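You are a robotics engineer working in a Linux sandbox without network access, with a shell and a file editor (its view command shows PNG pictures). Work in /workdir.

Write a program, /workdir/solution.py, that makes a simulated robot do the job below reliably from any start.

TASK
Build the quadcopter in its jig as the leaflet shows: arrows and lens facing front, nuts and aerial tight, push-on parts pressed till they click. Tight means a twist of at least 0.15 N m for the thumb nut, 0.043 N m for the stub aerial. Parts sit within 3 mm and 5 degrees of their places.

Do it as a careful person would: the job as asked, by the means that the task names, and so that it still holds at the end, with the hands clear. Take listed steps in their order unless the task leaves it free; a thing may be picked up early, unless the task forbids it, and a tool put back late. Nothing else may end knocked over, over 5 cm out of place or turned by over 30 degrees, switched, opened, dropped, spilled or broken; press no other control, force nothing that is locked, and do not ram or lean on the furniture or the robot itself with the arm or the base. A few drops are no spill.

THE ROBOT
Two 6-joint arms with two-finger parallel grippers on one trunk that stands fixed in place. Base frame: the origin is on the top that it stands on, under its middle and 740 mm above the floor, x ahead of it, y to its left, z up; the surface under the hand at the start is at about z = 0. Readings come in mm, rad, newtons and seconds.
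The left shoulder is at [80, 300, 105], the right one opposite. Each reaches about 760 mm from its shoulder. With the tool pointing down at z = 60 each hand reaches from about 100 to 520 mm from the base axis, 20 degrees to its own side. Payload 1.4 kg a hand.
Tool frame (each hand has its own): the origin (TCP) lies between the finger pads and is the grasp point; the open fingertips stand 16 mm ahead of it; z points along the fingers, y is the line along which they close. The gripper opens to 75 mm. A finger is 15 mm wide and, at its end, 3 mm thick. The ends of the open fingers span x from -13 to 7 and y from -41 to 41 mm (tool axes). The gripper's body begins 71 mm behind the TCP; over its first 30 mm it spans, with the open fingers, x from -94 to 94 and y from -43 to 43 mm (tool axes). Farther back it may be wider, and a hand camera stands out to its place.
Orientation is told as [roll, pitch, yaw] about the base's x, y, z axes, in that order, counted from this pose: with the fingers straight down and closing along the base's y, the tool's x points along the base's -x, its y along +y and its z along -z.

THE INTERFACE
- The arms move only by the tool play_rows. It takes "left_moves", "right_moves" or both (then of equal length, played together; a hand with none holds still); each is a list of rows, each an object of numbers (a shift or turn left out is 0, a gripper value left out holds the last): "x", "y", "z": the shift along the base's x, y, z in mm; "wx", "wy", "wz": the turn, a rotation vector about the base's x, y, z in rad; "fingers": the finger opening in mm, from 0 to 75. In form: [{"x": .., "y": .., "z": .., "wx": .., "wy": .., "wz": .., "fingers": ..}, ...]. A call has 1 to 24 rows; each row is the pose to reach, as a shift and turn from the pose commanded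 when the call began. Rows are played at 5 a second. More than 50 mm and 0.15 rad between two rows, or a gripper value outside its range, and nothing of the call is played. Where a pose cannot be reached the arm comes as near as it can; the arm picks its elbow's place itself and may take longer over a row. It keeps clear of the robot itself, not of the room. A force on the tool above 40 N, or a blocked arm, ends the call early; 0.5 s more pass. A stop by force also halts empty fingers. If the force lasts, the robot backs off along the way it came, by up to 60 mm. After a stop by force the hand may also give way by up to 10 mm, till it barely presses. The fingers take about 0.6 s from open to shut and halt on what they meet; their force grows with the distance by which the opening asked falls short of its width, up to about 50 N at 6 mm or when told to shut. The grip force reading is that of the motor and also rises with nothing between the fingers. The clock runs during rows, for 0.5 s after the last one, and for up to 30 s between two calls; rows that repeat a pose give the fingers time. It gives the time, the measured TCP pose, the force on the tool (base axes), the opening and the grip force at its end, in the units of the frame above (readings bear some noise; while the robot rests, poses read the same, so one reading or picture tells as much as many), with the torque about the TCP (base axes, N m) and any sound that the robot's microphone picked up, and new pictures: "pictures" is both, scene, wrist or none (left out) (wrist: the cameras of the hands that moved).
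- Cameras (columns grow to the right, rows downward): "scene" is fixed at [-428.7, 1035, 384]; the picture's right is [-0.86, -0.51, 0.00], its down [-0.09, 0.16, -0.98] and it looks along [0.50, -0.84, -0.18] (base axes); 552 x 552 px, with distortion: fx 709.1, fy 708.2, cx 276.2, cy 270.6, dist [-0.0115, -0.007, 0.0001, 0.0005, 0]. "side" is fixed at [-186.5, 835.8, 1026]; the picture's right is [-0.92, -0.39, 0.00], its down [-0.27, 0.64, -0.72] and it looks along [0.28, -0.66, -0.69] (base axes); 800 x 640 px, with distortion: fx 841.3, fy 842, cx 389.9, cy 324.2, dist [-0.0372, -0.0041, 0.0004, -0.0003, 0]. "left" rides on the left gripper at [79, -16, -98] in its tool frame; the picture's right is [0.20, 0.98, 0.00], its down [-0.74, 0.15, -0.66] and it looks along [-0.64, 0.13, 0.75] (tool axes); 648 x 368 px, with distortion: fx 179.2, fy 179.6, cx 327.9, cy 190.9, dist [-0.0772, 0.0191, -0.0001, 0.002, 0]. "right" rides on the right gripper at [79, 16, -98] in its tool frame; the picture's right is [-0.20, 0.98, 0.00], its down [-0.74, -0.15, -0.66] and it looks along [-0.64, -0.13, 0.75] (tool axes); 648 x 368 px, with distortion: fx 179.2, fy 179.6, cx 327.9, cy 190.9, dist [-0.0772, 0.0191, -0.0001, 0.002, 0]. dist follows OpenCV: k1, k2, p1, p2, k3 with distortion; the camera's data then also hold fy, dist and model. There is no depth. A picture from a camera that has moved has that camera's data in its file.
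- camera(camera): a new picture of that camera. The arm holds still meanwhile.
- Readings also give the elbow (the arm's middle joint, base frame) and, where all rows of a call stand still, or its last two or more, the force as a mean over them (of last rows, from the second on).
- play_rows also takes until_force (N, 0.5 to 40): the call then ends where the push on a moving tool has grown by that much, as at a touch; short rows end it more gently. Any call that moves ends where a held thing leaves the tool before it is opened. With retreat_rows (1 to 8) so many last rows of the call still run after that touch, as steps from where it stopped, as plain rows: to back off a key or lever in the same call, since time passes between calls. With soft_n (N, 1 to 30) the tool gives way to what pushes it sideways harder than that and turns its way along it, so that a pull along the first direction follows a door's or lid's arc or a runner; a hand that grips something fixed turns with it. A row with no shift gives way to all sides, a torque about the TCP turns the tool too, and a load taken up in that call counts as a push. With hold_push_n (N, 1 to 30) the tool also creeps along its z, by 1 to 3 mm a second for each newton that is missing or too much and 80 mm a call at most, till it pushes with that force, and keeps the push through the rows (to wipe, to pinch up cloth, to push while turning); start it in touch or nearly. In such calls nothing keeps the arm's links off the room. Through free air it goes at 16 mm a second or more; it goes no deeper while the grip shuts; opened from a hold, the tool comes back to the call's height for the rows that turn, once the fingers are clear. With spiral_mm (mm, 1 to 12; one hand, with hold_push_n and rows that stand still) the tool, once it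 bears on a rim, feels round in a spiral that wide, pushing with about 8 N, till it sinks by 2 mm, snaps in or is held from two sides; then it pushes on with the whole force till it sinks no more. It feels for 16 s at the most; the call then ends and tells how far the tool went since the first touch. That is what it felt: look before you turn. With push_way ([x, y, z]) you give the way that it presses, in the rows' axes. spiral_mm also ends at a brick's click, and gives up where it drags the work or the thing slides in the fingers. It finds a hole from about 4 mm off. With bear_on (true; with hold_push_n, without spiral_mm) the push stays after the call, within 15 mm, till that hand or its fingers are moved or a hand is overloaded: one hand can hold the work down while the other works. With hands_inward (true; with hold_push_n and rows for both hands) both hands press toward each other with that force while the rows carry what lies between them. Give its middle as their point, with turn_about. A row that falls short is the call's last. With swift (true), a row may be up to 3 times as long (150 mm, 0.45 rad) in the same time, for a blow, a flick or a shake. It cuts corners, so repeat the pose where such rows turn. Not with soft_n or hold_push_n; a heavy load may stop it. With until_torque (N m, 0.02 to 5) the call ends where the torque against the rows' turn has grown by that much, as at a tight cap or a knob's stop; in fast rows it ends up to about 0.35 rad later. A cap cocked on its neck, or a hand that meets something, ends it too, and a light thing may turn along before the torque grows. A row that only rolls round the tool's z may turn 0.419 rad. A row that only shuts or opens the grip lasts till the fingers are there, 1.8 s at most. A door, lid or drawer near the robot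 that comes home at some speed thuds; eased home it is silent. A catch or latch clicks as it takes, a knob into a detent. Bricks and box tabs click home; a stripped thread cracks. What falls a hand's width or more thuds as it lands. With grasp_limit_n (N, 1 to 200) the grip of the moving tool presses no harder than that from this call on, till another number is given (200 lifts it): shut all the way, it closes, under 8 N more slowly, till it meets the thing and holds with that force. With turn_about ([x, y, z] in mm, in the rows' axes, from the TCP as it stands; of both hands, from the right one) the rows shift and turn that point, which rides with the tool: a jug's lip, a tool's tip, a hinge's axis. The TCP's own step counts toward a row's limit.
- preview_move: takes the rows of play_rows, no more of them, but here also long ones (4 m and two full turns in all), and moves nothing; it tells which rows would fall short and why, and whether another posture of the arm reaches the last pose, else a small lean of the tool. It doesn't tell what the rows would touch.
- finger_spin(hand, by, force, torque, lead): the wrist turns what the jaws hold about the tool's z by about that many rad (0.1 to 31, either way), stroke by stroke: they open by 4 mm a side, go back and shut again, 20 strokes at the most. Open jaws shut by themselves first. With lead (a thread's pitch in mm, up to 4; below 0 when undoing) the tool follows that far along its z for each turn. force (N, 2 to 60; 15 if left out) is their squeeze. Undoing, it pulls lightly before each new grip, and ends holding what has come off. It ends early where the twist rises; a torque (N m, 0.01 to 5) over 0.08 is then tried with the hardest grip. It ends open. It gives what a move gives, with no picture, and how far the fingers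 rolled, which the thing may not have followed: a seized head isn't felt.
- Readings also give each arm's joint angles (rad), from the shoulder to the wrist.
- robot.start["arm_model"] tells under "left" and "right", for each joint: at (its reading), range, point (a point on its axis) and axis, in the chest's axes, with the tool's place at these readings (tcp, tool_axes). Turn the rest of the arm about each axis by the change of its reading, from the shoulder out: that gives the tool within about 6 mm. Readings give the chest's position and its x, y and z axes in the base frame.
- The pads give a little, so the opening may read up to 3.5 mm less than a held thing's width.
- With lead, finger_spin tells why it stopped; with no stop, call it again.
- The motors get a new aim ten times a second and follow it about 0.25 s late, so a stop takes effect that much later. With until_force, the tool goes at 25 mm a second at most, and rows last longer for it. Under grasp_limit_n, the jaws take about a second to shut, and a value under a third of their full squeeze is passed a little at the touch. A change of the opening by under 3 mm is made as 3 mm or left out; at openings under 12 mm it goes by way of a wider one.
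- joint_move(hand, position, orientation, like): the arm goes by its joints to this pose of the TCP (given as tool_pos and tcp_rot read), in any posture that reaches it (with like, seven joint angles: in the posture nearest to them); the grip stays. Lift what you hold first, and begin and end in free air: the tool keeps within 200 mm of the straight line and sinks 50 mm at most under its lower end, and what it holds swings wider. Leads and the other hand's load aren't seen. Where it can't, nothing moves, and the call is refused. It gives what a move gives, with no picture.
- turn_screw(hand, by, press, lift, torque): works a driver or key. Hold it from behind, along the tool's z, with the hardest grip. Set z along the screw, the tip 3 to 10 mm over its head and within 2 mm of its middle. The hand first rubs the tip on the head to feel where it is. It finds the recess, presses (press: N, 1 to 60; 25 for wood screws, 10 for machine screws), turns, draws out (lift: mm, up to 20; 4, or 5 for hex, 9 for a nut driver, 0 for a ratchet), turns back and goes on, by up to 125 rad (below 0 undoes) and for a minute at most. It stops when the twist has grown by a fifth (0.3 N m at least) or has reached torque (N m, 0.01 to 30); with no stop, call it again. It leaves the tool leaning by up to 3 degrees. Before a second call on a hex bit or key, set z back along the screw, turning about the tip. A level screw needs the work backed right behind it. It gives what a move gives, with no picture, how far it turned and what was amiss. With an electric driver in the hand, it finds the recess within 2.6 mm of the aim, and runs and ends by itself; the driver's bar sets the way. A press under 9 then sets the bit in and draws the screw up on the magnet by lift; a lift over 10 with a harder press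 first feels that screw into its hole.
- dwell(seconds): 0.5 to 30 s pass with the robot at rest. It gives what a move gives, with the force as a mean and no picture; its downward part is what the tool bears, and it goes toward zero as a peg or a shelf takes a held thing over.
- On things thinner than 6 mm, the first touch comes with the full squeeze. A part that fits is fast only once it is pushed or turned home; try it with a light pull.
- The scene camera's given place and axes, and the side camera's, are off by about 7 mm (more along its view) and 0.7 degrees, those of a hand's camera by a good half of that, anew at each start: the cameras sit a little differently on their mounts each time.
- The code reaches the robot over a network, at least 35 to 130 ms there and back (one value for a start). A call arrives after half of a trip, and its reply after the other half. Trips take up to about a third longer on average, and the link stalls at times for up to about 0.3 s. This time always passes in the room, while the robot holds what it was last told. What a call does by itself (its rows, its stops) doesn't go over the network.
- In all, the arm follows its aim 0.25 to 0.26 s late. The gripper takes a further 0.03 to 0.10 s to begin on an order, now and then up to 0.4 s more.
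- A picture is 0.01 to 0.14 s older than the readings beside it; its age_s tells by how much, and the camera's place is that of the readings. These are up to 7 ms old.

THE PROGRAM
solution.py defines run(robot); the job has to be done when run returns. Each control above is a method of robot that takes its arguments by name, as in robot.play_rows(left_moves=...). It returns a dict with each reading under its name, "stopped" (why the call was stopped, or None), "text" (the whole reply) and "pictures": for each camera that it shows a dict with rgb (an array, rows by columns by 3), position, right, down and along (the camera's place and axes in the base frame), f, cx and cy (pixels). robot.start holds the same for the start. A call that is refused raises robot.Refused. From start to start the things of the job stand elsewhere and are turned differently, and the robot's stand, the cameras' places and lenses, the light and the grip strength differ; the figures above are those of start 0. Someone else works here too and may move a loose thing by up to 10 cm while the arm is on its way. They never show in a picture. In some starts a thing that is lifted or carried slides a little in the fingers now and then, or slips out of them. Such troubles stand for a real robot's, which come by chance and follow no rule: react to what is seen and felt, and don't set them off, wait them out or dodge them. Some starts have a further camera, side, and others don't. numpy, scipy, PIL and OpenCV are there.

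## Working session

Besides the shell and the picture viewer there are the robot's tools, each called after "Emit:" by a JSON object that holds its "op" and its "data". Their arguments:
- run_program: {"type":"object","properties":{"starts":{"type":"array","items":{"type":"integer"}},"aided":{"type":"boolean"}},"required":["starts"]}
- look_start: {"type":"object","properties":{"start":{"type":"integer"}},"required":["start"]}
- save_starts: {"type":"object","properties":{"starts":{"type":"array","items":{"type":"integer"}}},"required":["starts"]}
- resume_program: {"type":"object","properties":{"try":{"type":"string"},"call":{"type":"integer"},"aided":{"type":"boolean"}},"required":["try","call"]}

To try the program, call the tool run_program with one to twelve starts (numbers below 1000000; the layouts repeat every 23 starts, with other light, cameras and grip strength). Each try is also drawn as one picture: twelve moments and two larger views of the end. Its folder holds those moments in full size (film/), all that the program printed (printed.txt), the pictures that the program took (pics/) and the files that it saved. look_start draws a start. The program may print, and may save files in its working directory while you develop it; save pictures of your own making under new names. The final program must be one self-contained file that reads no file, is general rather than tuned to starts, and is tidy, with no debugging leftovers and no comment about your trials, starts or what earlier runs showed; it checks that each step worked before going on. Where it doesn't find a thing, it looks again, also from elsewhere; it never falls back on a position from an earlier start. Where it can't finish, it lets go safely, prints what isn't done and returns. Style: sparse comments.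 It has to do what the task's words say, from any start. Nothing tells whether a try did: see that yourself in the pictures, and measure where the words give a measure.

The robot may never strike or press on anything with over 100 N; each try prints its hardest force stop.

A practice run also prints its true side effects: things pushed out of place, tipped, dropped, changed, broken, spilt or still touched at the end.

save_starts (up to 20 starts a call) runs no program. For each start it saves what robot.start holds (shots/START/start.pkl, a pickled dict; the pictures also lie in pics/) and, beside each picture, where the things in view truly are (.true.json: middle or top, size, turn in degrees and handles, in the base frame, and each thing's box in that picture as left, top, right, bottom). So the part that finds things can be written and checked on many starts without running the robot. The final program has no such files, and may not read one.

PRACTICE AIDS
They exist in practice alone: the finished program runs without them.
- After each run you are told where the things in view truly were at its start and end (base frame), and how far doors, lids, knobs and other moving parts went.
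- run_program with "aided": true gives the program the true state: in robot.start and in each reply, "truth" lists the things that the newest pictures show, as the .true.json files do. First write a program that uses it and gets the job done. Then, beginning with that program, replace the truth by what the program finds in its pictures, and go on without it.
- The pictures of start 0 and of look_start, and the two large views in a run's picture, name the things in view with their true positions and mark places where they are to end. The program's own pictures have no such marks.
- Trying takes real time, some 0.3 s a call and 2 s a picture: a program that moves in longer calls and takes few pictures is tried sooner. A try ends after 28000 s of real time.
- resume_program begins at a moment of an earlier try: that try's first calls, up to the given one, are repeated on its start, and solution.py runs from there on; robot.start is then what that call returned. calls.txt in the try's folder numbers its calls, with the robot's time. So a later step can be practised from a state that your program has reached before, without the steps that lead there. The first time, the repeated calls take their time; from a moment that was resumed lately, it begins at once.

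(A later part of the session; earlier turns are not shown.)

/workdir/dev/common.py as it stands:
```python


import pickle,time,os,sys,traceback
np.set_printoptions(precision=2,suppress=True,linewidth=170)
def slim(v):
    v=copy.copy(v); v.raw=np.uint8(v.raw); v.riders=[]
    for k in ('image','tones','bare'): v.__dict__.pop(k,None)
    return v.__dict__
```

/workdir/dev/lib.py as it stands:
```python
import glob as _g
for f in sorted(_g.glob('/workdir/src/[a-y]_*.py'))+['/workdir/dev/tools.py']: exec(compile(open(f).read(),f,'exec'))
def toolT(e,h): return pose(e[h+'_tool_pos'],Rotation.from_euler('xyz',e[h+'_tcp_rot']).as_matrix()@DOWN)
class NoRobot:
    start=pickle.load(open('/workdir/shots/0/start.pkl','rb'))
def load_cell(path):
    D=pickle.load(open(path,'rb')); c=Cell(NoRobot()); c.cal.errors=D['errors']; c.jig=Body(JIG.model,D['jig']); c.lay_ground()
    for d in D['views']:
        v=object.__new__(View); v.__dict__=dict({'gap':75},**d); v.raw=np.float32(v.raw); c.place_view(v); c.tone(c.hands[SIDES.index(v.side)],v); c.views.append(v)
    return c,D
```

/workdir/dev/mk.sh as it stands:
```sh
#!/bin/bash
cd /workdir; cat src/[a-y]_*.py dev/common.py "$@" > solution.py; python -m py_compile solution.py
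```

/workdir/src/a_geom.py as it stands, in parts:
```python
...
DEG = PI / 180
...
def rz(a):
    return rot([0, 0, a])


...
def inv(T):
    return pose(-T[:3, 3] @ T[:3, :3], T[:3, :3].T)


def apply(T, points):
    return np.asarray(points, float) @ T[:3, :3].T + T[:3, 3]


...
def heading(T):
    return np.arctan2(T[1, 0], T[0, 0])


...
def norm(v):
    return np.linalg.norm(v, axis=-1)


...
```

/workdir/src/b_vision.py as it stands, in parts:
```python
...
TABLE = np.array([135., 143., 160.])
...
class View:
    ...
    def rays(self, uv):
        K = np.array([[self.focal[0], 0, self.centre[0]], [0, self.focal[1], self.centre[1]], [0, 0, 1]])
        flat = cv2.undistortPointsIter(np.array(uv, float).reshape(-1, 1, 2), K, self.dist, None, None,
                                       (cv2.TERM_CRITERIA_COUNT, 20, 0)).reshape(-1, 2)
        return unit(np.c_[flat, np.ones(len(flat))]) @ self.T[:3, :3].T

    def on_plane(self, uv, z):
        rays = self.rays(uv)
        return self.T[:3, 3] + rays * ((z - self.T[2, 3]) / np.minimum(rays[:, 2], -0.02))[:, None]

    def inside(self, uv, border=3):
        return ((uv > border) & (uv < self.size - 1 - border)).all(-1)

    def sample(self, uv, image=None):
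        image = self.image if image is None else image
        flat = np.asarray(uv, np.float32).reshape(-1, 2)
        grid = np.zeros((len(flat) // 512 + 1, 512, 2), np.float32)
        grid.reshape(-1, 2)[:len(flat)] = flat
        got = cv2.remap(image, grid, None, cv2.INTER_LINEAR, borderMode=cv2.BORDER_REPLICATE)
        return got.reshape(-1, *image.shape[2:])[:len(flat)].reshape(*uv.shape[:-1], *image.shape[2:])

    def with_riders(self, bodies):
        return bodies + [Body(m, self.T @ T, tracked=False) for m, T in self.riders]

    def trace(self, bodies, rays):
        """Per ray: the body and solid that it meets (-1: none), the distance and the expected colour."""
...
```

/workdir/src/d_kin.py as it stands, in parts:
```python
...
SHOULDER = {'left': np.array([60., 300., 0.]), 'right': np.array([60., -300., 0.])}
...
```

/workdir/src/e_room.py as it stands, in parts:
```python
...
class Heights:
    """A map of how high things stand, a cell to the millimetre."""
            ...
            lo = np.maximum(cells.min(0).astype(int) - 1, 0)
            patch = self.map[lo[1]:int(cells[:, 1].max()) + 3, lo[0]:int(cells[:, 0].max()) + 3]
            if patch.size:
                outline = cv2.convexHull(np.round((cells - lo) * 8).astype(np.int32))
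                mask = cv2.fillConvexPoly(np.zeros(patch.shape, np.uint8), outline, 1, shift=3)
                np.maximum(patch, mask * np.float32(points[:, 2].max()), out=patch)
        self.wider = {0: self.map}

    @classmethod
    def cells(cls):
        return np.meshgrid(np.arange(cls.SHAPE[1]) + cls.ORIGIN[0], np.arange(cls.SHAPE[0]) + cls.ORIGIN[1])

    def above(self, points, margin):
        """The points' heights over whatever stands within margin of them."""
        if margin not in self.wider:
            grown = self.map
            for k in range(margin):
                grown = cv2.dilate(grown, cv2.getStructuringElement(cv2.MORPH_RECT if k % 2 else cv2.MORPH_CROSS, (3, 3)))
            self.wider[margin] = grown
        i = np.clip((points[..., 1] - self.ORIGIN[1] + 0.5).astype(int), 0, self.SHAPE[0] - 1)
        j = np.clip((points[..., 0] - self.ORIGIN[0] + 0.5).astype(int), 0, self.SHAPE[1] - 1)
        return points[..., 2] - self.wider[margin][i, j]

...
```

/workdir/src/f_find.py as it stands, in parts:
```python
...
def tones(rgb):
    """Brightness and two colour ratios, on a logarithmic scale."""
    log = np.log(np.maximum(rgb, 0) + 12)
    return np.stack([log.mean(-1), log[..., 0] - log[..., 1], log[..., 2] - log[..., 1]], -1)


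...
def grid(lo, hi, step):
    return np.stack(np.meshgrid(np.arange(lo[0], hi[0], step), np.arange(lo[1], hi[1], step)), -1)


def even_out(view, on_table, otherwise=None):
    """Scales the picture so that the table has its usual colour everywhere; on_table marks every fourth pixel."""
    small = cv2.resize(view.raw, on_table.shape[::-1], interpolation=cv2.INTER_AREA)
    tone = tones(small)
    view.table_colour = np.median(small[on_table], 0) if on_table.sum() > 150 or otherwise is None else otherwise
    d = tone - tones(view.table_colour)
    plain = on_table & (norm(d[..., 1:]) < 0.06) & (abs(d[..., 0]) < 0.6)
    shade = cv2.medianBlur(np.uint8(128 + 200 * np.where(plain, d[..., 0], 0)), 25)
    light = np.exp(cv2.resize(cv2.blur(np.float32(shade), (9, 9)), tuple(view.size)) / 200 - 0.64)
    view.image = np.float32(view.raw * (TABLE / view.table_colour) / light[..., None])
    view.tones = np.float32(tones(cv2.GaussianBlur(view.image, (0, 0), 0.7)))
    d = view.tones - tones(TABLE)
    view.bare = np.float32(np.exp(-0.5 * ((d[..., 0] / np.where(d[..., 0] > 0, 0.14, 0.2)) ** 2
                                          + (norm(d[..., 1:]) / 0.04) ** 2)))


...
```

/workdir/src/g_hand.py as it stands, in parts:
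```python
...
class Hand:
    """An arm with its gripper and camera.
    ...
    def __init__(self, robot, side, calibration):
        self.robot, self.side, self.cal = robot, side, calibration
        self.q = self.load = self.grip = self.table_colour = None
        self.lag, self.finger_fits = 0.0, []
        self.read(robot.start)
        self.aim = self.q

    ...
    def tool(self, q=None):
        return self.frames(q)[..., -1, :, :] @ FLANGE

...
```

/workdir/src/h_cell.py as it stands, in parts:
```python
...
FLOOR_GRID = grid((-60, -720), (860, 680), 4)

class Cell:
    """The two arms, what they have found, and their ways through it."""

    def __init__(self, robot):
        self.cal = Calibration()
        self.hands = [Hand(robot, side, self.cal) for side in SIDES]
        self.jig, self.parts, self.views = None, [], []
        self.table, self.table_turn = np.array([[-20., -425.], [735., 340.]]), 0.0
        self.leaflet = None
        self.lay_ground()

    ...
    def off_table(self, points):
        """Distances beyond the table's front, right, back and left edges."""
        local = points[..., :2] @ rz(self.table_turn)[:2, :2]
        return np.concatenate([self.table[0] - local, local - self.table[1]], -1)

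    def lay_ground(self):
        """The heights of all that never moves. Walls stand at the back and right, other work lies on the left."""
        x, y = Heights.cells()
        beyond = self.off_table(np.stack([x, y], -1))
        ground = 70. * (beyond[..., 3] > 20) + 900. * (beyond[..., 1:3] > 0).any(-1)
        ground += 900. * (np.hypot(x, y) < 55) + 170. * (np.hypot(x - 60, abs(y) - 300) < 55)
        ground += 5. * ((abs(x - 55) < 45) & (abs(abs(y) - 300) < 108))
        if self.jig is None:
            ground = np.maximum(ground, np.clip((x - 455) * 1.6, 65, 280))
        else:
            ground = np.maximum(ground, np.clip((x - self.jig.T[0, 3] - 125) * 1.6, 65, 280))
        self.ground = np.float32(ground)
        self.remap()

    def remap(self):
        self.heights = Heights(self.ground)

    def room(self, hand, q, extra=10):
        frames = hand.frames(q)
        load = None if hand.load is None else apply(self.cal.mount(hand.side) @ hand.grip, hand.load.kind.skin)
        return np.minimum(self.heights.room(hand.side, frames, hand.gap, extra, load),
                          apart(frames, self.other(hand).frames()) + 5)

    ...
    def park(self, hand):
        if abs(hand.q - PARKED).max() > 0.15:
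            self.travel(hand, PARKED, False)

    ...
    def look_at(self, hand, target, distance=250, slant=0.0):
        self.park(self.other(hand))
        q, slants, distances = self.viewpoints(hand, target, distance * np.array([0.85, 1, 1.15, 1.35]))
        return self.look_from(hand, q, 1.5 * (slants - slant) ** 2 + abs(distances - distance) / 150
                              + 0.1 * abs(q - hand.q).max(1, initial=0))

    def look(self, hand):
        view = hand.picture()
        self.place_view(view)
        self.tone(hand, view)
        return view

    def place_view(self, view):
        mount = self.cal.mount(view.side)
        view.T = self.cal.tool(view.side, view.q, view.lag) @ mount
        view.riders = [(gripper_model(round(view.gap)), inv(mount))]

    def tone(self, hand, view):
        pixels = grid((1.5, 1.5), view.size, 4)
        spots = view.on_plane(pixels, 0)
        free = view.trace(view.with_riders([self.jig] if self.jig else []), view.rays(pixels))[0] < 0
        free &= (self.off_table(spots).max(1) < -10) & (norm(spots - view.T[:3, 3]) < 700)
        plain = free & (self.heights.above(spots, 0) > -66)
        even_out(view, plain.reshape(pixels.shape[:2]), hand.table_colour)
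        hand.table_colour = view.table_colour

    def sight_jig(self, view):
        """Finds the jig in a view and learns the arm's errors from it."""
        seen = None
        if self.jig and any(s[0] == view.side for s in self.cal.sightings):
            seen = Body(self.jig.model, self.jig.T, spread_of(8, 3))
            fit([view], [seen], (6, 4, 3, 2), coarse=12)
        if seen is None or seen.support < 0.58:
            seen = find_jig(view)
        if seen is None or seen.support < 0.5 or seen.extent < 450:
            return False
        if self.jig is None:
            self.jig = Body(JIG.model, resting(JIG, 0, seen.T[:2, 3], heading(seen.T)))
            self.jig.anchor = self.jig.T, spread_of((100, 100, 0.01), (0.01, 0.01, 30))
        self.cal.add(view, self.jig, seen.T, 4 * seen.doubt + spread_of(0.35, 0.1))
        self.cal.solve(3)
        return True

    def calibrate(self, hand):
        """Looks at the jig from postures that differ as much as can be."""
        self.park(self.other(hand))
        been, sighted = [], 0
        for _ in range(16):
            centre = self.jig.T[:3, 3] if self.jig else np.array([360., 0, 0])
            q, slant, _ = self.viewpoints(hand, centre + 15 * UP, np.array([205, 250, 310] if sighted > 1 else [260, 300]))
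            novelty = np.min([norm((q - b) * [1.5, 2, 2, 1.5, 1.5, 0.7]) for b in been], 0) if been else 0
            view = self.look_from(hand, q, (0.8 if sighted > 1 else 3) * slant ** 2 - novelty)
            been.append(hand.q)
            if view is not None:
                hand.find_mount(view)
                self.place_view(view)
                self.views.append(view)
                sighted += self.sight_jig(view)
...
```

View /workdir/pics/a.png

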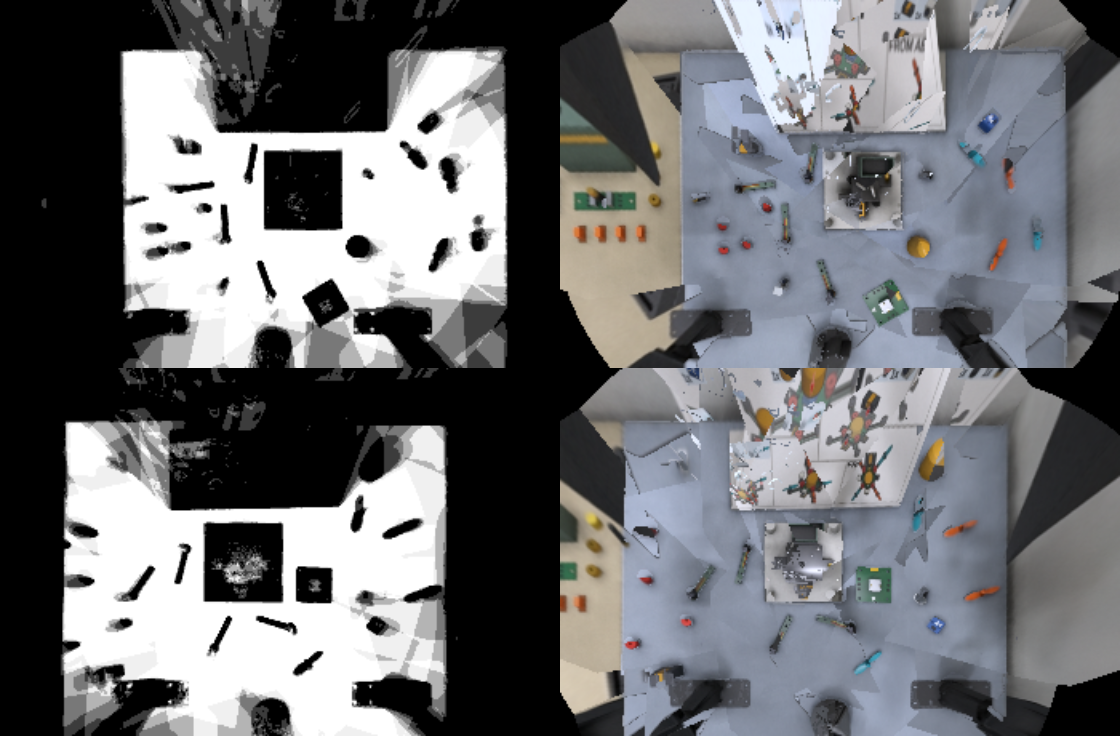

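```bash
cd /workdir && python - <<'EOF'
s=open('/workdir/src/h_cell.py').read()
a=s.index('        ground = 70. *'); b=s.index('        self.ground = np.float32(ground)')
s=s[:a]+'''        ground = 70. * (beyond[..., 3] > 20) + 230. * (beyond[..., 3] > 110) * self.measured
        ground += 900. * ((beyond[..., 1:3] > 0).any(-1) | (np.hypot(x, y) < 55))
        ground += 170. * (np.hypot(x - 60, abs(y) - 300) < 55) + 5. * ((abs(x - 55) < 45) & (abs(abs(y) - 300) < 108))
        foot, right, left = self.leaflet
        u, v = beyond[..., 2] + self.table[1, 0], beyond[..., 3] + self.table[1, 1]
        ground = np.maximum(ground, np.clip((u - foot) * 1.6 + 6, 0, 265) * ((v > right - 4) & (v < left + 4)))
'''+s[b:]
s=s.replace("self.leaflet = None\n","self.leaflet, self.measured = (455, -330, 330), False\n")
s=s.replace('''        self.heights = Heights(self.ground)
''','''        """Until all parts are known, anything may stand on the table."""
        ground = self.ground if self.surveyed else np.maximum(self.ground, 62)
        bodies = [part for part in self.parts if part.state != 'held'] + [self.jig] * (self.jig is not None)
        self.heights = Heights(ground, [apply(b.T, s.points) for b in bodies for s in b.model.solids])
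''')
s=s.replace("self.jig, self.parts, self.views = None, [], []","self.jig, self.parts, self.views, self.surveyed = None, [], [], False")
a=s.index('    def tone(self'); b=s.index('    def sight_jig')
s=s[:a]+'''    def tone(self, hand, view):
        """Evens out a picture's colours and marks where it shows free table."""
        pixels = grid((1.5, 1.5), view.size, 4)
        spots = view.on_plane(pixels, 0)
        free = view.trace(view.with_riders([]), view.rays(pixels))[0] < 0
        free &= (self.off_table(spots).max(1) < 0) & (Heights.lookup(self.ground, spots) < 10)
        if self.jig:
            free &= abs(apply(inv(self.jig.T), spots)[:, :2]).max(1) > 99
        free = free.reshape(pixels.shape[:2])
        small = cv2.resize(view.raw, free.shape[::-1], interpolation=cv2.INTER_AREA)[free]
        if len(small) > 300:
            blueness = tones(small) @ [0, -1, 1]
            hand.table_colours.append(np.median(small[blueness > np.percentile(blueness, 85) - 0.1], 0))
        even_out(view, free, np.median(hand.table_colours or [TABLE], 0))
        view.free = cv2.resize(np.uint8(free), tuple(view.size), interpolation=cv2.INTER_NEAREST) > 0

    def measure_table(self):
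        """Finds the table's edges and the leaflet's foot from where the pictures show bare table."""
        spots = np.concatenate([FLOOR_GRID, 0 * FLOOR_GRID[..., :1]], -1)
        votes = 0
        for view in self.views:
            self.place_view(view)
            local = apply(inv(view.T), spots)
            uv = view.pixels(local)
            tone = view.sample(uv, view.tones) - tones(TABLE)
            votes += ((norm(tone[..., 1:]) < 0.055) & (abs(tone[..., 0]) < 0.55) & view.inside(uv, 2)
                      & (local[..., 2] > 0.35 * norm(local)) & (norm(local) < 750))
        us, vs, best = FLOOR_GRID[0, :, 0], FLOOR_GRID[:, 0, 1], None
        for turn in np.arange(-6, 6.1, 0.5) * DEG:
            cells = np.float32((FLOOR_GRID @ rz(-turn)[:2, :2] - FLOOR_GRID[0, 0]) / 4)
            bare = cv2.remap(np.float32(votes >= 2), cells, None, cv2.INTER_LINEAR)
            right, left, across = best_run(bare[:, (us > 120) & (us < 480)].mean(1) - 0.3, vs)
            _, back, along = best_run(bare[(vs > right) & (vs < left)].mean(0) - 0.2, us)
            if best is None or across + along > best[0]:
                best = across + along, turn, bare, right, left, back
        _, self.table_turn, bare, right, left, back = best
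        self.table, self.measured = np.array([[-20, right], [back, left]]), True
        u, v = self.jig.T[:2, 3] @ rz(self.table_turn)[:2, :2]
        foot = best_run(np.where(us > u + 104, 0.5 - bare[abs(vs - v) < 130].mean(0), -1), us)[0]
        strip = 0.35 - bare[:, (us > foot + 6) & (us < foot + 50)].mean(1)
        self.leaflet = (foot, *best_run(np.where(abs(vs - v) < 300, strip, -1), vs)[:2])
        self.lay_ground()

    def survey(self, shift=0):
        """Pictures of the whole table."""
        spots = grid((130 + shift / 2, self.table[0, 1] + 110 + shift), self.table[1] - 60, 230)
        spots = np.c_[spots.reshape(-1, 2), np.zeros(spots[..., 0].size)] @ rz(-self.table_turn)
        spots = spots[(Heights.lookup(self.ground, spots) < 60) & (norm(spots - self.jig.T[:3, 3]) > 70)]
        views = []
        for hand, sign in zip(self.hands, (1, -1)):
            own = spots[sign * spots[:, 1] > 0]
            for spot in own[np.argsort(np.arctan2(*(own - SHOULDER[hand.side])[:, 1::-1].T))]:
                views.append(self.look_at(hand, spot))
        return [view for view in views if view]

'''+s[b:]
s=s.replace('''class Cell:''','''def best_run(gains, places):
    """The ends of the stretch with the largest sum, and that sum."""
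    total = np.r_[0, gains.cumsum()]
    end = (total - np.minimum.accumulate(total)).argmax()
    start = total[:end + 1].argmin()
    edges = np.r_[places - 2, places[-1] + 2]
    return edges[start], edges[end], total[end] - total[start]


class Cell:''')
open('/workdir/src/h_cell.py','w').write(s)
s=open('/workdir/src/g_hand.py').read()
s=s.replace("self.grip = self.table_colour = None","self.grip = None").replace("self.lag, self.finger_fits = 0.0, []","self.lag, self.finger_fits, self.table_colours = 0.0, [], []")
open('/workdir/src/g_hand.py','w').write(s)
s=open('/workdir/src/f_find.py').read()
s=s.replace("def even_out(view, on_table, otherwise=None):","def even_out(view, on_table, table_colour):")
s=s.replace('''    tone = tones(small)
    view.table_colour = np.median(small[on_table], 0) if on_table.sum() > 150 or otherwise is None else otherwise
    d = tone - tones(view.table_colour)
''','''    d = tones(small) - tones(table_colour)
''').replace("TABLE / view.table_colour","TABLE / table_colour")
open('/workdir/src/f_find.py','w').write(s)
s=open('/workdir/src/e_room.py').read()
a=s.index("        i = np.clip((points[..., 1]"); b=s.index("    def room(")
s=s[:a]+'''        return points[..., 2] - self.lookup(self.wider[margin], points)

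'''+s[b:]
s=s.replace('''    def above(self''','''    @classmethod
    def lookup(cls, values, points):
        i = np.clip((points[..., 1] - cls.ORIGIN[1] + 0.5).astype(int), 0, cls.SHAPE[0] - 1)
        j = np.clip((points[..., 0] - cls.ORIGIN[0] + 0.5).astype(int), 0, cls.SHAPE[1] - 1)
        return values[i, j]

    def above(self''')
open('/workdir/src/e_room.py','w').write(s)
EOF
cat > /tmp/a.py <<'EOF'
exec(open('dev/lib.py').read())
for s in (0,1):
    c,D=load_cell(f'runs/010_start{s}/log.pkl'); t=time.time()
    for h in c.hands: print(np.array(h.table_colours).round().astype(int).tolist())
    c.measure_table(); print(c.table.ravel(),c.table_turn/DEG,c.leaflet,time.time()-t)
EOF
python /tmp/a.py
cat > dev/e3.py <<'EOF'
def run(robot):
    c=Cell(robot); t=time.process_time(); LOG=[]
    rd=Hand.read
    def read(self,reply):
        rd(self,reply)
        if norm(self.force)>6: print('FORCE',self.side,self.force,self.tool()[:3,3])
    Hand.read=read
    try:
        for h in c.hands: c.park(h)
        for h in c.hands:
            c.calibrate(h); c.park(h); c.views.append(c.look(h))
        c.measure_table(); n=len(c.views); a=c.table.ravel()[1:],c.leaflet
        c.views+=c.survey(); c.measure_table()
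        print(n,len(c.views),c.jig.T[:2,3].round(),round(heading(c.jig.T)/DEG,1),'chi',round(max(m[3] for m in c.cal.misfit)),a[0],np.array(a[1]),c.table.ravel()[1:],np.array(c.leaflet),round(c.table_turn/DEG,1))
    except Exception: traceback.print_exc(file=sys.stdout)
    pickle.dump(dict(views=[slim(v) for v in c.views],errors=c.cal.errors,jig=c.jig and c.jig.T,log=LOG),open('log.pkl','wb'))
EOF
sed -i "s/('image','tones','bare')/('image','tones','bare','free')/" dev/common.py; dev/mk.sh dev/e3.py
```

```text
[[154, 159, 166], [155, 160, 167], [144, 148, 155], [139, 144, 150], [148, 153, 160], [165, 171, 178], [145, 149, 156], [156, 161, 168]]
[[134, 138, 144], [120, 123, 128], [136, 140, 145], [130, 133, 139], [123, 126, 132], [130, 133, 138], [109, 112, 116], [112, 115, 120], [117, 120, 125]]
[ -20 -586  730  370] 0.0 (np.int64(526), np.int64(-294), np.int64(138)) 0.7616257667541504
[[143, 161, 175], [148, 165, 180], [147, 165, 179], [154, 172, 188], [142, 159, 172], [148, 166, 181], [173, 194, 211], [144, 161, 175]]
[[152, 159, 166], [146, 152, 158], [136, 142, 147], [145, 152, 160], [160, 167, 175], [136, 141, 147], [161, 168, 176], [150, 157, 164]]
[ -20 -434  718  522] -0.5 (np.int64(506), np.int64(-178), np.int64(258)) 0.4913299083709717
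```

```bash
cd /workdir && python - <<'EOF'
s=open('/workdir/src/f_find.py').read()
s=s.replace('''    shade = cv2.medianBlur(np.uint8(128 + 200 * np.where(plain, d[..., 0], 0)), 25)''','''    usual = np.median(d[plain, 0]) if plain.sum() > 100 else 0
    shade = cv2.medianBlur(np.uint8(128 + 200 * np.where(plain, d[..., 0], usual)), 25)''')
open('/workdir/src/f_find.py','w').write(s)
EOF
dev/mk.sh dev/e3.py
```

```text
(no output)
```

Emit:
{"op": "run_program", "data": {"starts": [0,1,2,3,4,5,6,7]}}

```text
start 0: the program ran to its end; ended at 160 s after 71 calls; force stops 0; side effects: none; picture: runs/011_start0/film.png
truly, at the start (base frame, mm): motor arm middle [304.0, 113.0, 14.0], turned -177.0 degrees; motor arm middle [166.0, 13.0, 14.0], turned -161.0 degrees; motor arm middle [453.0, 48.0, 14.0], turned 169.0 degrees; motor arm middle [396.0, 188.0, 14.0], turned 98.0 degrees; power board middle [108.0, -134.0, 10.0], turned -150.0 degrees; small battery middle [489.0, 198.0, 13.0], turned 88.0 degrees; thumb nut middle [342.0, 157.0, 10.0], turned -91.0 degrees; thumb nut middle [250.0, 210.0, 10.0], turned -90.0 degrees; thumb nut middle [295.0, 269.0, 10.0], turned -129.0 degrees; thumb nut middle [238.0, 267.0, 10.0], turned -121.0 degrees; flight controller middle [548.0, -389.0, 5.0], turned 136.0 degrees; dome cover middle [246.0, -215.0, 20.0], turned -71.0 degrees; nose camera middle [160.0, 114.0, 12.0], turned 71.0 degrees; stub aerial middle [364.0, 319.0, 7.0], turned -75.0 degrees; positioning puck middle [421.0, -238.0, 12.0], turned -117.0 degrees; teal propeller middle [472.0, -350.0, 9.0], turned -137.0 degrees
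truly, at the end (base frame, mm): motor arm middle [304.0, 113.0, 14.0], turned -177.0 degrees; motor arm middle [166.0, 13.0, 14.0], turned -161.0 degrees; motor arm middle [453.0, 48.0, 14.0], turned 169.0 degrees; motor arm middle [396.0, 188.0, 14.0], turned 98.0 degrees; power board middle [108.0, -134.0, 10.0], turned -150.0 degrees; small battery middle [489.0, 198.0, 13.0], turned 88.0 degrees; thumb nut middle [342.0, 157.0, 10.0], turned -91.0 degrees; thumb nut middle [250.0, 210.0, 10.0], turned -90.0 degrees; thumb nut middle [295.0, 269.0, 10.0], turned -129.0 degrees; thumb nut middle [238.0, 267.0, 10.0], turned -121.0 degrees; flight controller middle [548.0, -389.0, 5.0], turned 136.0 degrees; dome cover middle [246.0, -215.0, 20.0], turned -71.0 degrees; nose camera middle [160.0, 114.0, 12.0], turned 71.0 degrees; stub aerial middle [364.0, 319.0, 7.0], turned -75.0 degrees; positioning puck middle [421.0, -238.0, 12.0], turned -117.0 degrees; teal propeller middle [472.0, -350.0, 9.0], turned -137.0 degrees
16 25 [379. -79.] 0.4 chi 2 [-586  730  370] [ 526 -294  138] [-586  730  370] [ 526 -290  134] 0.0

start 1: the program ran to its end; ended at 166 s after 71 calls; force stops 0; side effects: none; picture: runs/011_start1/film.png
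truly, at the start (base frame, mm): motor arm middle [236.0, -12.0, 14.0], turned -106.0 degrees; motor arm middle [333.0, 321.0, 14.0], turned 145.0 degrees; motor arm middle [382.0, 220.0, 14.0], turned -14.0 degrees; motor arm middle [208.0, 124.0, 14.0], turned 154.0 degrees; power board middle [333.0, -106.0, 10.0], turned -91.0 degrees; small battery middle [116.0, 391.0, 13.0], turned -82.0 degrees; thumb nut middle [235.0, 354.0, 10.0], turned -125.0 degrees; thumb nut middle [181.0, 483.0, 10.0], turned -85.0 degrees; thumb nut middle [457.0, 442.0, 10.0], turned -105.0 degrees; thumb nut middle [337.0, 451.0, 10.0], turned -168.0 degrees; flight controller middle [232.0, -259.0, 5.0], turned 54.0 degrees; dome cover middle [620.0, -245.0, 20.0], turned -177.0 degrees; nose camera middle [610.0, 368.0, 12.0], turned 178.0 degrees; stub aerial middle [428.0, 509.0, 21.0], turned -118.0 degrees; positioning puck middle [302.0, -226.0, 12.0], turned -26.0 degrees; teal propeller middle [141.0, -91.0, 9.0], turned 129.0 degrees
truly, at the end (base frame, mm): motor arm middle [236.0, -12.0, 14.0], turned -106.0 degrees; motor arm middle [333.0, 321.0, 14.0], turned 145.0 degrees; motor arm middle [382.0, 220.0, 14.0], turned -14.0 degrees; motor arm middle [208.0, 124.0, 14.0], turned 154.0 degrees; power board middle [333.0, -106.0, 10.0], turned -91.0 degrees; small battery middle [116.0, 391.0, 13.0], turned -82.0 degrees; thumb nut middle [235.0, 354.0, 10.0], turned -125.0 degrees; thumb nut middle [181.0, 483.0, 10.0], turned -85.0 degrees; thumb nut middle [457.0, 442.0, 10.0], turned -105.0 degrees; thumb nut middle [337.0, 451.0, 10.0], turned -168.0 degrees; flight controller middle [232.0, -259.0, 5.0], turned 54.0 degrees; dome cover middle [620.0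, -245.0, 20.0], turned -177.0 degrees; nose camera middle [610.0, 368.0, 12.0], turned 178.0 degrees; stub aerial middle [428.0, 509.0, 21.0], turned -118.0 degrees; positioning puck middle [302.0, -226.0, 12.0], turned -26.0 degrees; teal propeller middle [141.0, -91.0, 9.0], turned 129.0 degrees
17 25 [369.  70.] -0.2 chi 10 [-430  718  526] [ 506 -162  262] [-438  722  522] [ 506 -170  254] 0.0

start 2: the program ran to its end; ended at 156 s after 68 calls; force stops 0; side effects: none; picture: runs/011_start2/film.png
truly, at the start (base frame, mm): motor arm middle [234.0, 320.0, 14.0], turned 80.0 degrees; motor arm middle [386.0, 210.0, 14.0], turned -167.0 degrees; motor arm middle [460.0, 300.0, 14.0], turned -62.0 degrees; motor arm middle [340.0, 332.0, 14.0], turned -82.0 degrees; power board middle [226.0, -120.0, 10.0], turned 44.0 degrees; small battery middle [166.0, 398.0, 13.0], turned 51.0 degrees; thumb nut middle [257.0, 421.0, 10.0], turned -65.0 degrees; thumb nut middle [262.0, 485.0, 10.0], turned -63.0 degrees; thumb nut middle [388.0, 401.0, 10.0], turned -86.0 degrees; thumb nut middle [335.0, 497.0, 10.0], turned -96.0 degrees; flight controller middle [201.0, 18.0, 5.0], turned 48.0 degrees; dome cover middle [280.0, -362.0, 20.0], turned -136.0 degrees; nose camera middle [479.0, 400.0, 12.0], turned 145.0 degrees; stub aerial middle [433.0, 460.0, 21.0], turned -92.0 degrees; positioning puck middle [343.0, -112.0, 12.0], turned -175.0 degrees; teal propeller middle [210.0, 108.0, 9.0], turned 105.0 degrees
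truly, at the end (base frame, mm): motor arm middle [234.0, 320.0, 14.0], turned 80.0 degrees; motor arm middle [386.0, 210.0, 14.0], turned -167.0 degrees; motor arm middle [460.0, 300.0, 14.0], turned -62.0 degrees; motor arm middle [340.0, 332.0, 14.0], turned -82.0 degrees; power board middle [226.0, -120.0, 10.0], turned 44.0 degrees; small battery middle [166.0, 398.0, 13.0], turned 51.0 degrees; thumb nut middle [257.0, 421.0, 10.0], turned -65.0 degrees; thumb nut middle [262.0, 485.0, 10.0], turned -63.0 degrees; thumb nut middle [388.0, 401.0, 10.0], turned -86.0 degrees; thumb nut middle [335.0, 497.0, 10.0], turned -96.0 degrees; flight controller middle [201.0, 18.0, 5.0], turned 48.0 degrees; dome cover middle [280.0, -362.0, 20.0], turned -136.0 degrees; nose camera middle [479.0, 400.0, 12.0], turned 145.0 degrees; stub aerial middle [433.0, 460.0, 21.0], turned -92.0 degrees; positioning puck middle [343.0, -112.0, 12.0], turned -175.0 degrees; teal propeller middle [210.0, 108.0, 9.0], turned 105.0 degrees
16 25 [389.  72.] 0.3 chi 5 [-434  738  518] [ 522 -146  286] [-434  742  522] [ 522 -142  286] 0.0

start 3: the program ran to its end; ended at 155 s after 68 calls; force stops 0; side effects: none; picture: runs/011_start3/film.png
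truly, at the start (base frame, mm): motor arm middle [87.0, 46.0, 14.0], turned -100.0 degrees; motor arm middle [162.0, 415.0, 14.0], turned -92.0 degrees; motor arm middle [171.0, 277.0, 14.0], turned -91.0 degrees; motor arm middle [396.0, 164.0, 14.0], turned -27.0 degrees; power board middle [262.0, -173.0, 10.0], turned -26.0 degrees; small battery middle [294.0, 238.0, 13.0], turned -128.0 degrees; thumb nut middle [226.0, 240.0, 10.0], turned -116.0 degrees; thumb nut middle [328.0, 377.0, 10.0], turned 3.0 degrees; thumb nut middle [268.0, 357.0, 10.0], turned -88.0 degrees; thumb nut middle [250.0, 446.0, 10.0], turned -92.0 degrees; flight controller middle [154.0, -351.0, 5.0], turned -179.0 degrees; dome cover middle [283.0, -336.0, 20.0], turned -26.0 degrees; nose camera middle [412.0, 307.0, 12.0], turned 110.0 degrees; stub aerial middle [392.0, 464.0, 7.0], turned 119.0 degrees; positioning puck middle [127.0, -40.0, 12.0], turned 92.0 degrees; teal propeller middle [57.0, -137.0, 9.0], turned -94.0 degrees
truly, at the end (base frame, mm): motor arm middle [87.0, 46.0, 14.0], turned -100.0 degrees; motor arm middle [162.0, 415.0, 14.0], turned -92.0 degrees; motor arm middle [171.0, 277.0, 14.0], turned -91.0 degrees; motor arm middle [396.0, 164.0, 14.0], turned -27.0 degrees; power board middle [262.0, -173.0, 10.0], turned -26.0 degrees; small battery middle [294.0, 238.0, 13.0], turned -128.0 degrees; thumb nut middle [226.0, 240.0, 10.0], turned -116.0 degrees; thumb nut middle [328.0, 377.0, 10.0], turned 3.0 degrees; thumb nut middle [268.0, 357.0, 10.0], turned -88.0 degrees; thumb nut middle [250.0, 446.0, 10.0], turned -92.0 degrees; flight controller middle [154.0, -351.0, 5.0], turned -179.0 degrees; dome cover middle [283.0, -336.0, 20.0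], turned -26.0 degrees; nose camera middle [412.0, 307.0, 12.0], turned 110.0 degrees; stub aerial middle [392.0, 464.0, 7.0], turned 119.0 degrees; positioning puck middle [127.0, -40.0, 12.0], turned 92.0 degrees; teal propeller middle [57.0, -137.0, 9.0], turned -94.0 degrees
16 25 [326.  22.] -0.4 chi 7 [-482  674  470] [ 470 -202  238] [-482  678  474] [ 470 -190  238] -0.5

start 4: the program ran to its end; ended at 145 s after 63 calls; force stops 0; side effects: none; picture: runs/011_start4/film.png
truly, at the start (base frame, mm): motor arm middle [202.0, 23.0, 14.0], turned -120.0 degrees; motor arm middle [317.0, 288.0, 14.0], turned 35.0 degrees; motor arm middle [371.0, 174.0, 14.0], turned -3.0 degrees; motor arm middle [542.0, 320.0, 14.0], turned -42.0 degrees; power board middle [217.0, -205.0, 10.0], turned 127.0 degrees; small battery middle [244.0, 178.0, 13.0], turned -141.0 degrees; thumb nut middle [191.0, 323.0, 10.0], turned -77.0 degrees; thumb nut middle [136.0, 398.0, 10.0], turned -36.0 degrees; thumb nut middle [403.0, 357.0, 10.0], turned -100.0 degrees; thumb nut middle [318.0, 414.0, 10.0], turned -91.0 degrees; flight controller middle [249.0, -68.0, 5.0], turned -158.0 degrees; dome cover middle [380.0, -388.0, 20.0], turned -167.0 degrees; nose camera middle [507.0, 459.0, 12.0], turned -81.0 degrees; stub aerial middle [371.0, 454.0, 21.0], turned -110.0 degrees; positioning puck middle [392.0, -145.0, 12.0], turned -171.0 degrees; teal propeller middle [280.0, -431.0, 9.0], turned -26.0 degrees
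truly, at the end (base frame, mm): motor arm middle [202.0, 23.0, 14.0], turned -120.0 degrees; motor arm middle [317.0, 288.0, 14.0], turned 35.0 degrees; motor arm middle [371.0, 174.0, 14.0], turned -3.0 degrees; motor arm middle [542.0, 320.0, 14.0], turned -42.0 degrees; power board middle [217.0, -205.0, 10.0], turned 127.0 degrees; small battery middle [244.0, 178.0, 13.0], turned -141.0 degrees; thumb nut middle [191.0, 323.0, 10.0], turned -77.0 degrees; thumb nut middle [136.0, 398.0, 10.0], turned -36.0 degrees; thumb nut middle [403.0, 357.0, 10.0], turned -100.0 degrees; thumb nut middle [318.0, 414.0, 10.0], turned -91.0 degrees; flight controller middle [249.0, -68.0, 5.0], turned -158.0 degrees; dome cover middle [380.0, -388.0, 20.0], turned -167.0 degrees; nose camera middle [507.0, 459.0, 12.0], turned -81.0 degrees; stub aerial middle [371.0, 454.0, 21.0], turned -110.0 degrees; positioning puck middle [392.0, -145.0, 12.0], turned -171.0 degrees; teal propeller middle [280.0, -431.0, 9.0], turned -26.0 degrees
16 24 [387.  14.] -0.4 chi 3 [-490  734  458] [ 530 -210  234] [-486  734  470] [ 530 -186  238] -1.0

start 5: the program ran to its end; ended at 158 s after 68 calls; force stops 0; side effects: none; picture: runs/011_start5/film.png
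truly, at the start (base frame, mm): motor arm middle [533.0, 328.0, 14.0], turned -121.0 degrees; motor arm middle [313.0, 150.0, 14.0], turned 165.0 degrees; motor arm middle [402.0, 65.0, 14.0], turned -30.0 degrees; power board middle [399.0, -321.0, 10.0], turned -19.0 degrees; thumb nut middle [343.0, 218.0, 10.0], turned -112.0 degrees; thumb nut middle [239.0, 353.0, 10.0], turned -123.0 degrees; thumb nut middle [425.0, 209.0, 10.0], turned -90.0 degrees; thumb nut middle [350.0, 312.0, 10.0], turned -64.0 degrees; flight controller middle [161.0, -412.0, 5.0], turned -38.0 degrees; dome cover middle [271.0, -496.0, 20.0], turned -155.0 degrees; nose camera middle [485.0, 66.0, 12.0], turned -22.0 degrees; stub aerial middle [278.0, 220.0, 7.0], turned -52.0 degrees; positioning puck middle [185.0, -84.0, 12.0], turned 173.0 degrees; teal propeller middle [423.0, -448.0, 9.0], turned -177.0 degrees; orange propeller middle [330.0, -201.0, 9.0], turned -25.0 degrees; teal propeller middle [514.0, -369.0, 9.0], turned 78.0 degrees
truly, at the end (base frame, mm): motor arm middle [231.0, 53.0, 14.0], turned -35.0 degrees; motor arm middle [533.0, 328.0, 14.0], turned -121.0 degrees; motor arm middle [313.0, 150.0, 14.0], turned 165.0 degrees; motor arm middle [402.0, 65.0, 14.0], turned -30.0 degrees; power board middle [399.0, -321.0, 10.0], turned -19.0 degrees; small battery middle [143.0, 178.0, 13.0], turned 141.0 degrees; thumb nut middle [343.0, 218.0, 10.0], turned -112.0 degrees; thumb nut middle [239.0, 353.0, 10.0], turned -123.0 degrees; thumb nut middle [425.0, 209.0, 10.0], turned -90.0 degrees; thumb nut middle [350.0, 312.0, 10.0], turned -64.0 degrees; flight controller middle [161.0, -412.0, 5.0], turned -38.0 degrees; dome cover middle [271.0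, -496.0, 20.0], turned -155.0 degrees; nose camera middle [485.0, 66.0, 12.0], turned -22.0 degrees; stub aerial middle [278.0, 220.0, 7.0], turned -52.0 degrees; positioning puck middle [185.0, -84.0, 12.0], turned 173.0 degrees; teal propeller middle [423.0, -448.0, 9.0], turned -177.0 degrees
16 25 [371. -79.] 0.2 chi 9 [-590  722  370] [ 518 -298  138] [-590  726  370] [ 518 -294  130] 0.0

start 6: the program ran to its end; ended at 156 s after 69 calls; force stops 0; side effects: none; picture: runs/011_start6/film.png
truly, at the start (base frame, mm): motor arm middle [213.0, 114.0, 14.0], turned -40.0 degrees; motor arm middle [560.0, 380.0, 14.0], turned 180.0 degrees; motor arm middle [426.0, 205.0, 14.0], turned -110.0 degrees; motor arm middle [539.0, 256.0, 14.0], turned -19.0 degrees; power board middle [142.0, -169.0, 10.0], turned 75.0 degrees; small battery middle [152.0, 222.0, 13.0], turned -55.0 degrees; thumb nut middle [352.0, 272.0, 10.0], turned -71.0 degrees; thumb nut middle [270.0, 376.0, 10.0], turned -90.0 degrees; thumb nut middle [363.0, 324.0, 10.0], turned -67.0 degrees; thumb nut middle [292.0, 443.0, 10.0], turned -119.0 degrees; flight controller middle [409.0, -202.0, 5.0], turned 167.0 degrees; dome cover middle [275.0, -335.0, 20.0], turned -25.0 degrees; nose camera middle [356.0, 183.0, 12.0], turned -165.0 degrees; stub aerial middle [263.0, 310.0, 7.0], turned 79.0 degrees; positioning puck middle [388.0, -149.0, 12.0], turned -17.0 degrees; teal propeller middle [226.0, -82.0, 9.0], turned -14.0 degrees
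truly, at the end (base frame, mm): motor arm middle [213.0, 114.0, 14.0], turned -40.0 degrees; motor arm middle [560.0, 380.0, 14.0], turned 180.0 degrees; motor arm middle [426.0, 205.0, 14.0], turned -110.0 degrees; motor arm middle [539.0, 256.0, 14.0], turned -19.0 degrees; power board middle [142.0, -169.0, 10.0], turned 75.0 degrees; small battery middle [152.0, 222.0, 13.0], turned -55.0 degrees; thumb nut middle [352.0, 272.0, 10.0], turned -71.0 degrees; thumb nut middle [270.0, 376.0, 10.0], turned -90.0 degrees; thumb nut middle [363.0, 324.0, 10.0], turned -67.0 degrees; thumb nut middle [292.0, 443.0, 10.0], turned -119.0 degrees; flight controller middle [409.0, -202.0, 5.0], turned 167.0 degrees; dome cover middle [275.0, -335.0, 20.0], turned -25.0 degrees; nose camera middle [356.0, 183.0, 12.0], turned -165.0 degrees; stub aerial middle [263.0, 310.0, 7.0], turned 79.0 degrees; positioning puck middle [388.0, -149.0, 12.0], turned -17.0 degrees; teal propeller middle [226.0, -82.0, 9.0], turned -14.0 degrees
16 25 [396.  21.] 0.2 chi 8 [-486  746  466] [ 530 -230  206] [-486  746  470] [ 530 -222  202] 0.0

start 7: the program ran to its end; ended at 165 s after 70 calls; force stops 0; side effects: none; picture: runs/011_start7/film.png
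truly, at the start (base frame, mm): motor arm middle [472.0, 216.0, 14.0], turned -125.0 degrees; motor arm middle [206.0, 24.0, 14.0], turned -62.0 degrees; motor arm middle [435.0, 348.0, 14.0], turned 2.0 degrees; motor arm middle [262.0, 167.0, 14.0], turned -15.0 degrees; power board middle [300.0, -224.0, 10.0], turned 17.0 degrees; thumb nut middle [135.0, 313.0, 10.0], turned -103.0 degrees; thumb nut middle [207.0, 331.0, 10.0], turned -96.0 degrees; thumb nut middle [321.0, 303.0, 10.0], turned -54.0 degrees; thumb nut middle [306.0, 436.0, 10.0], turned -83.0 degrees; flight controller middle [433.0, -225.0, 5.0], turned -130.0 degrees; dome cover middle [364.0, -388.0, 20.0], turned 31.0 degrees; nose camera middle [496.0, 443.0, 12.0], turned 136.0 degrees; stub aerial middle [250.0, 430.0, 7.0], turned -137.0 degrees; positioning puck middle [207.0, -78.0, 12.0], turned -89.0 degrees; teal propeller middle [124.0, -169.0, 9.0], turned -175.0 degrees; orange propeller middle [432.0, -413.0, 9.0], turned -99.0 degrees
truly, at the end (base frame, mm): motor arm middle [472.0, 216.0, 14.0], turned -125.0 degrees; motor arm middle [206.0, 24.0, 14.0], turned -62.0 degrees; motor arm middle [435.0, 348.0, 14.0], turned 2.0 degrees; motor arm middle [262.0, 167.0, 14.0], turned -15.0 degrees; power board middle [300.0, -224.0, 10.0], turned 17.0 degrees; small battery middle [212.0, 225.0, 13.0], turned -5.0 degrees; thumb nut middle [135.0, 313.0, 10.0], turned -103.0 degrees; thumb nut middle [207.0, 331.0, 10.0], turned -96.0 degrees; thumb nut middle [321.0, 303.0, 10.0], turned -54.0 degrees; thumb nut middle [306.0, 436.0, 10.0], turned -83.0 degrees; flight controller middle [433.0, -225.0, 5.0], turned -130.0 degrees; dome cover middle [364.0, -388.0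, 20.0], turned 31.0 degrees; nose camera middle [496.0, 443.0, 12.0], turned 136.0 degrees; stub aerial middle [250.0, 430.0, 7.0], turned -137.0 degrees; positioning puck middle [207.0, -78.0, 12.0], turned -89.0 degrees; teal propeller middle [124.0, -169.0, 9.0], turned -175.0 degrees
17 24 [383.  23.] 0.5 chi 2 [-486  734  470] [ 530 -194  234] [-486  738  474] [ 530 -194  234] 0.0
```

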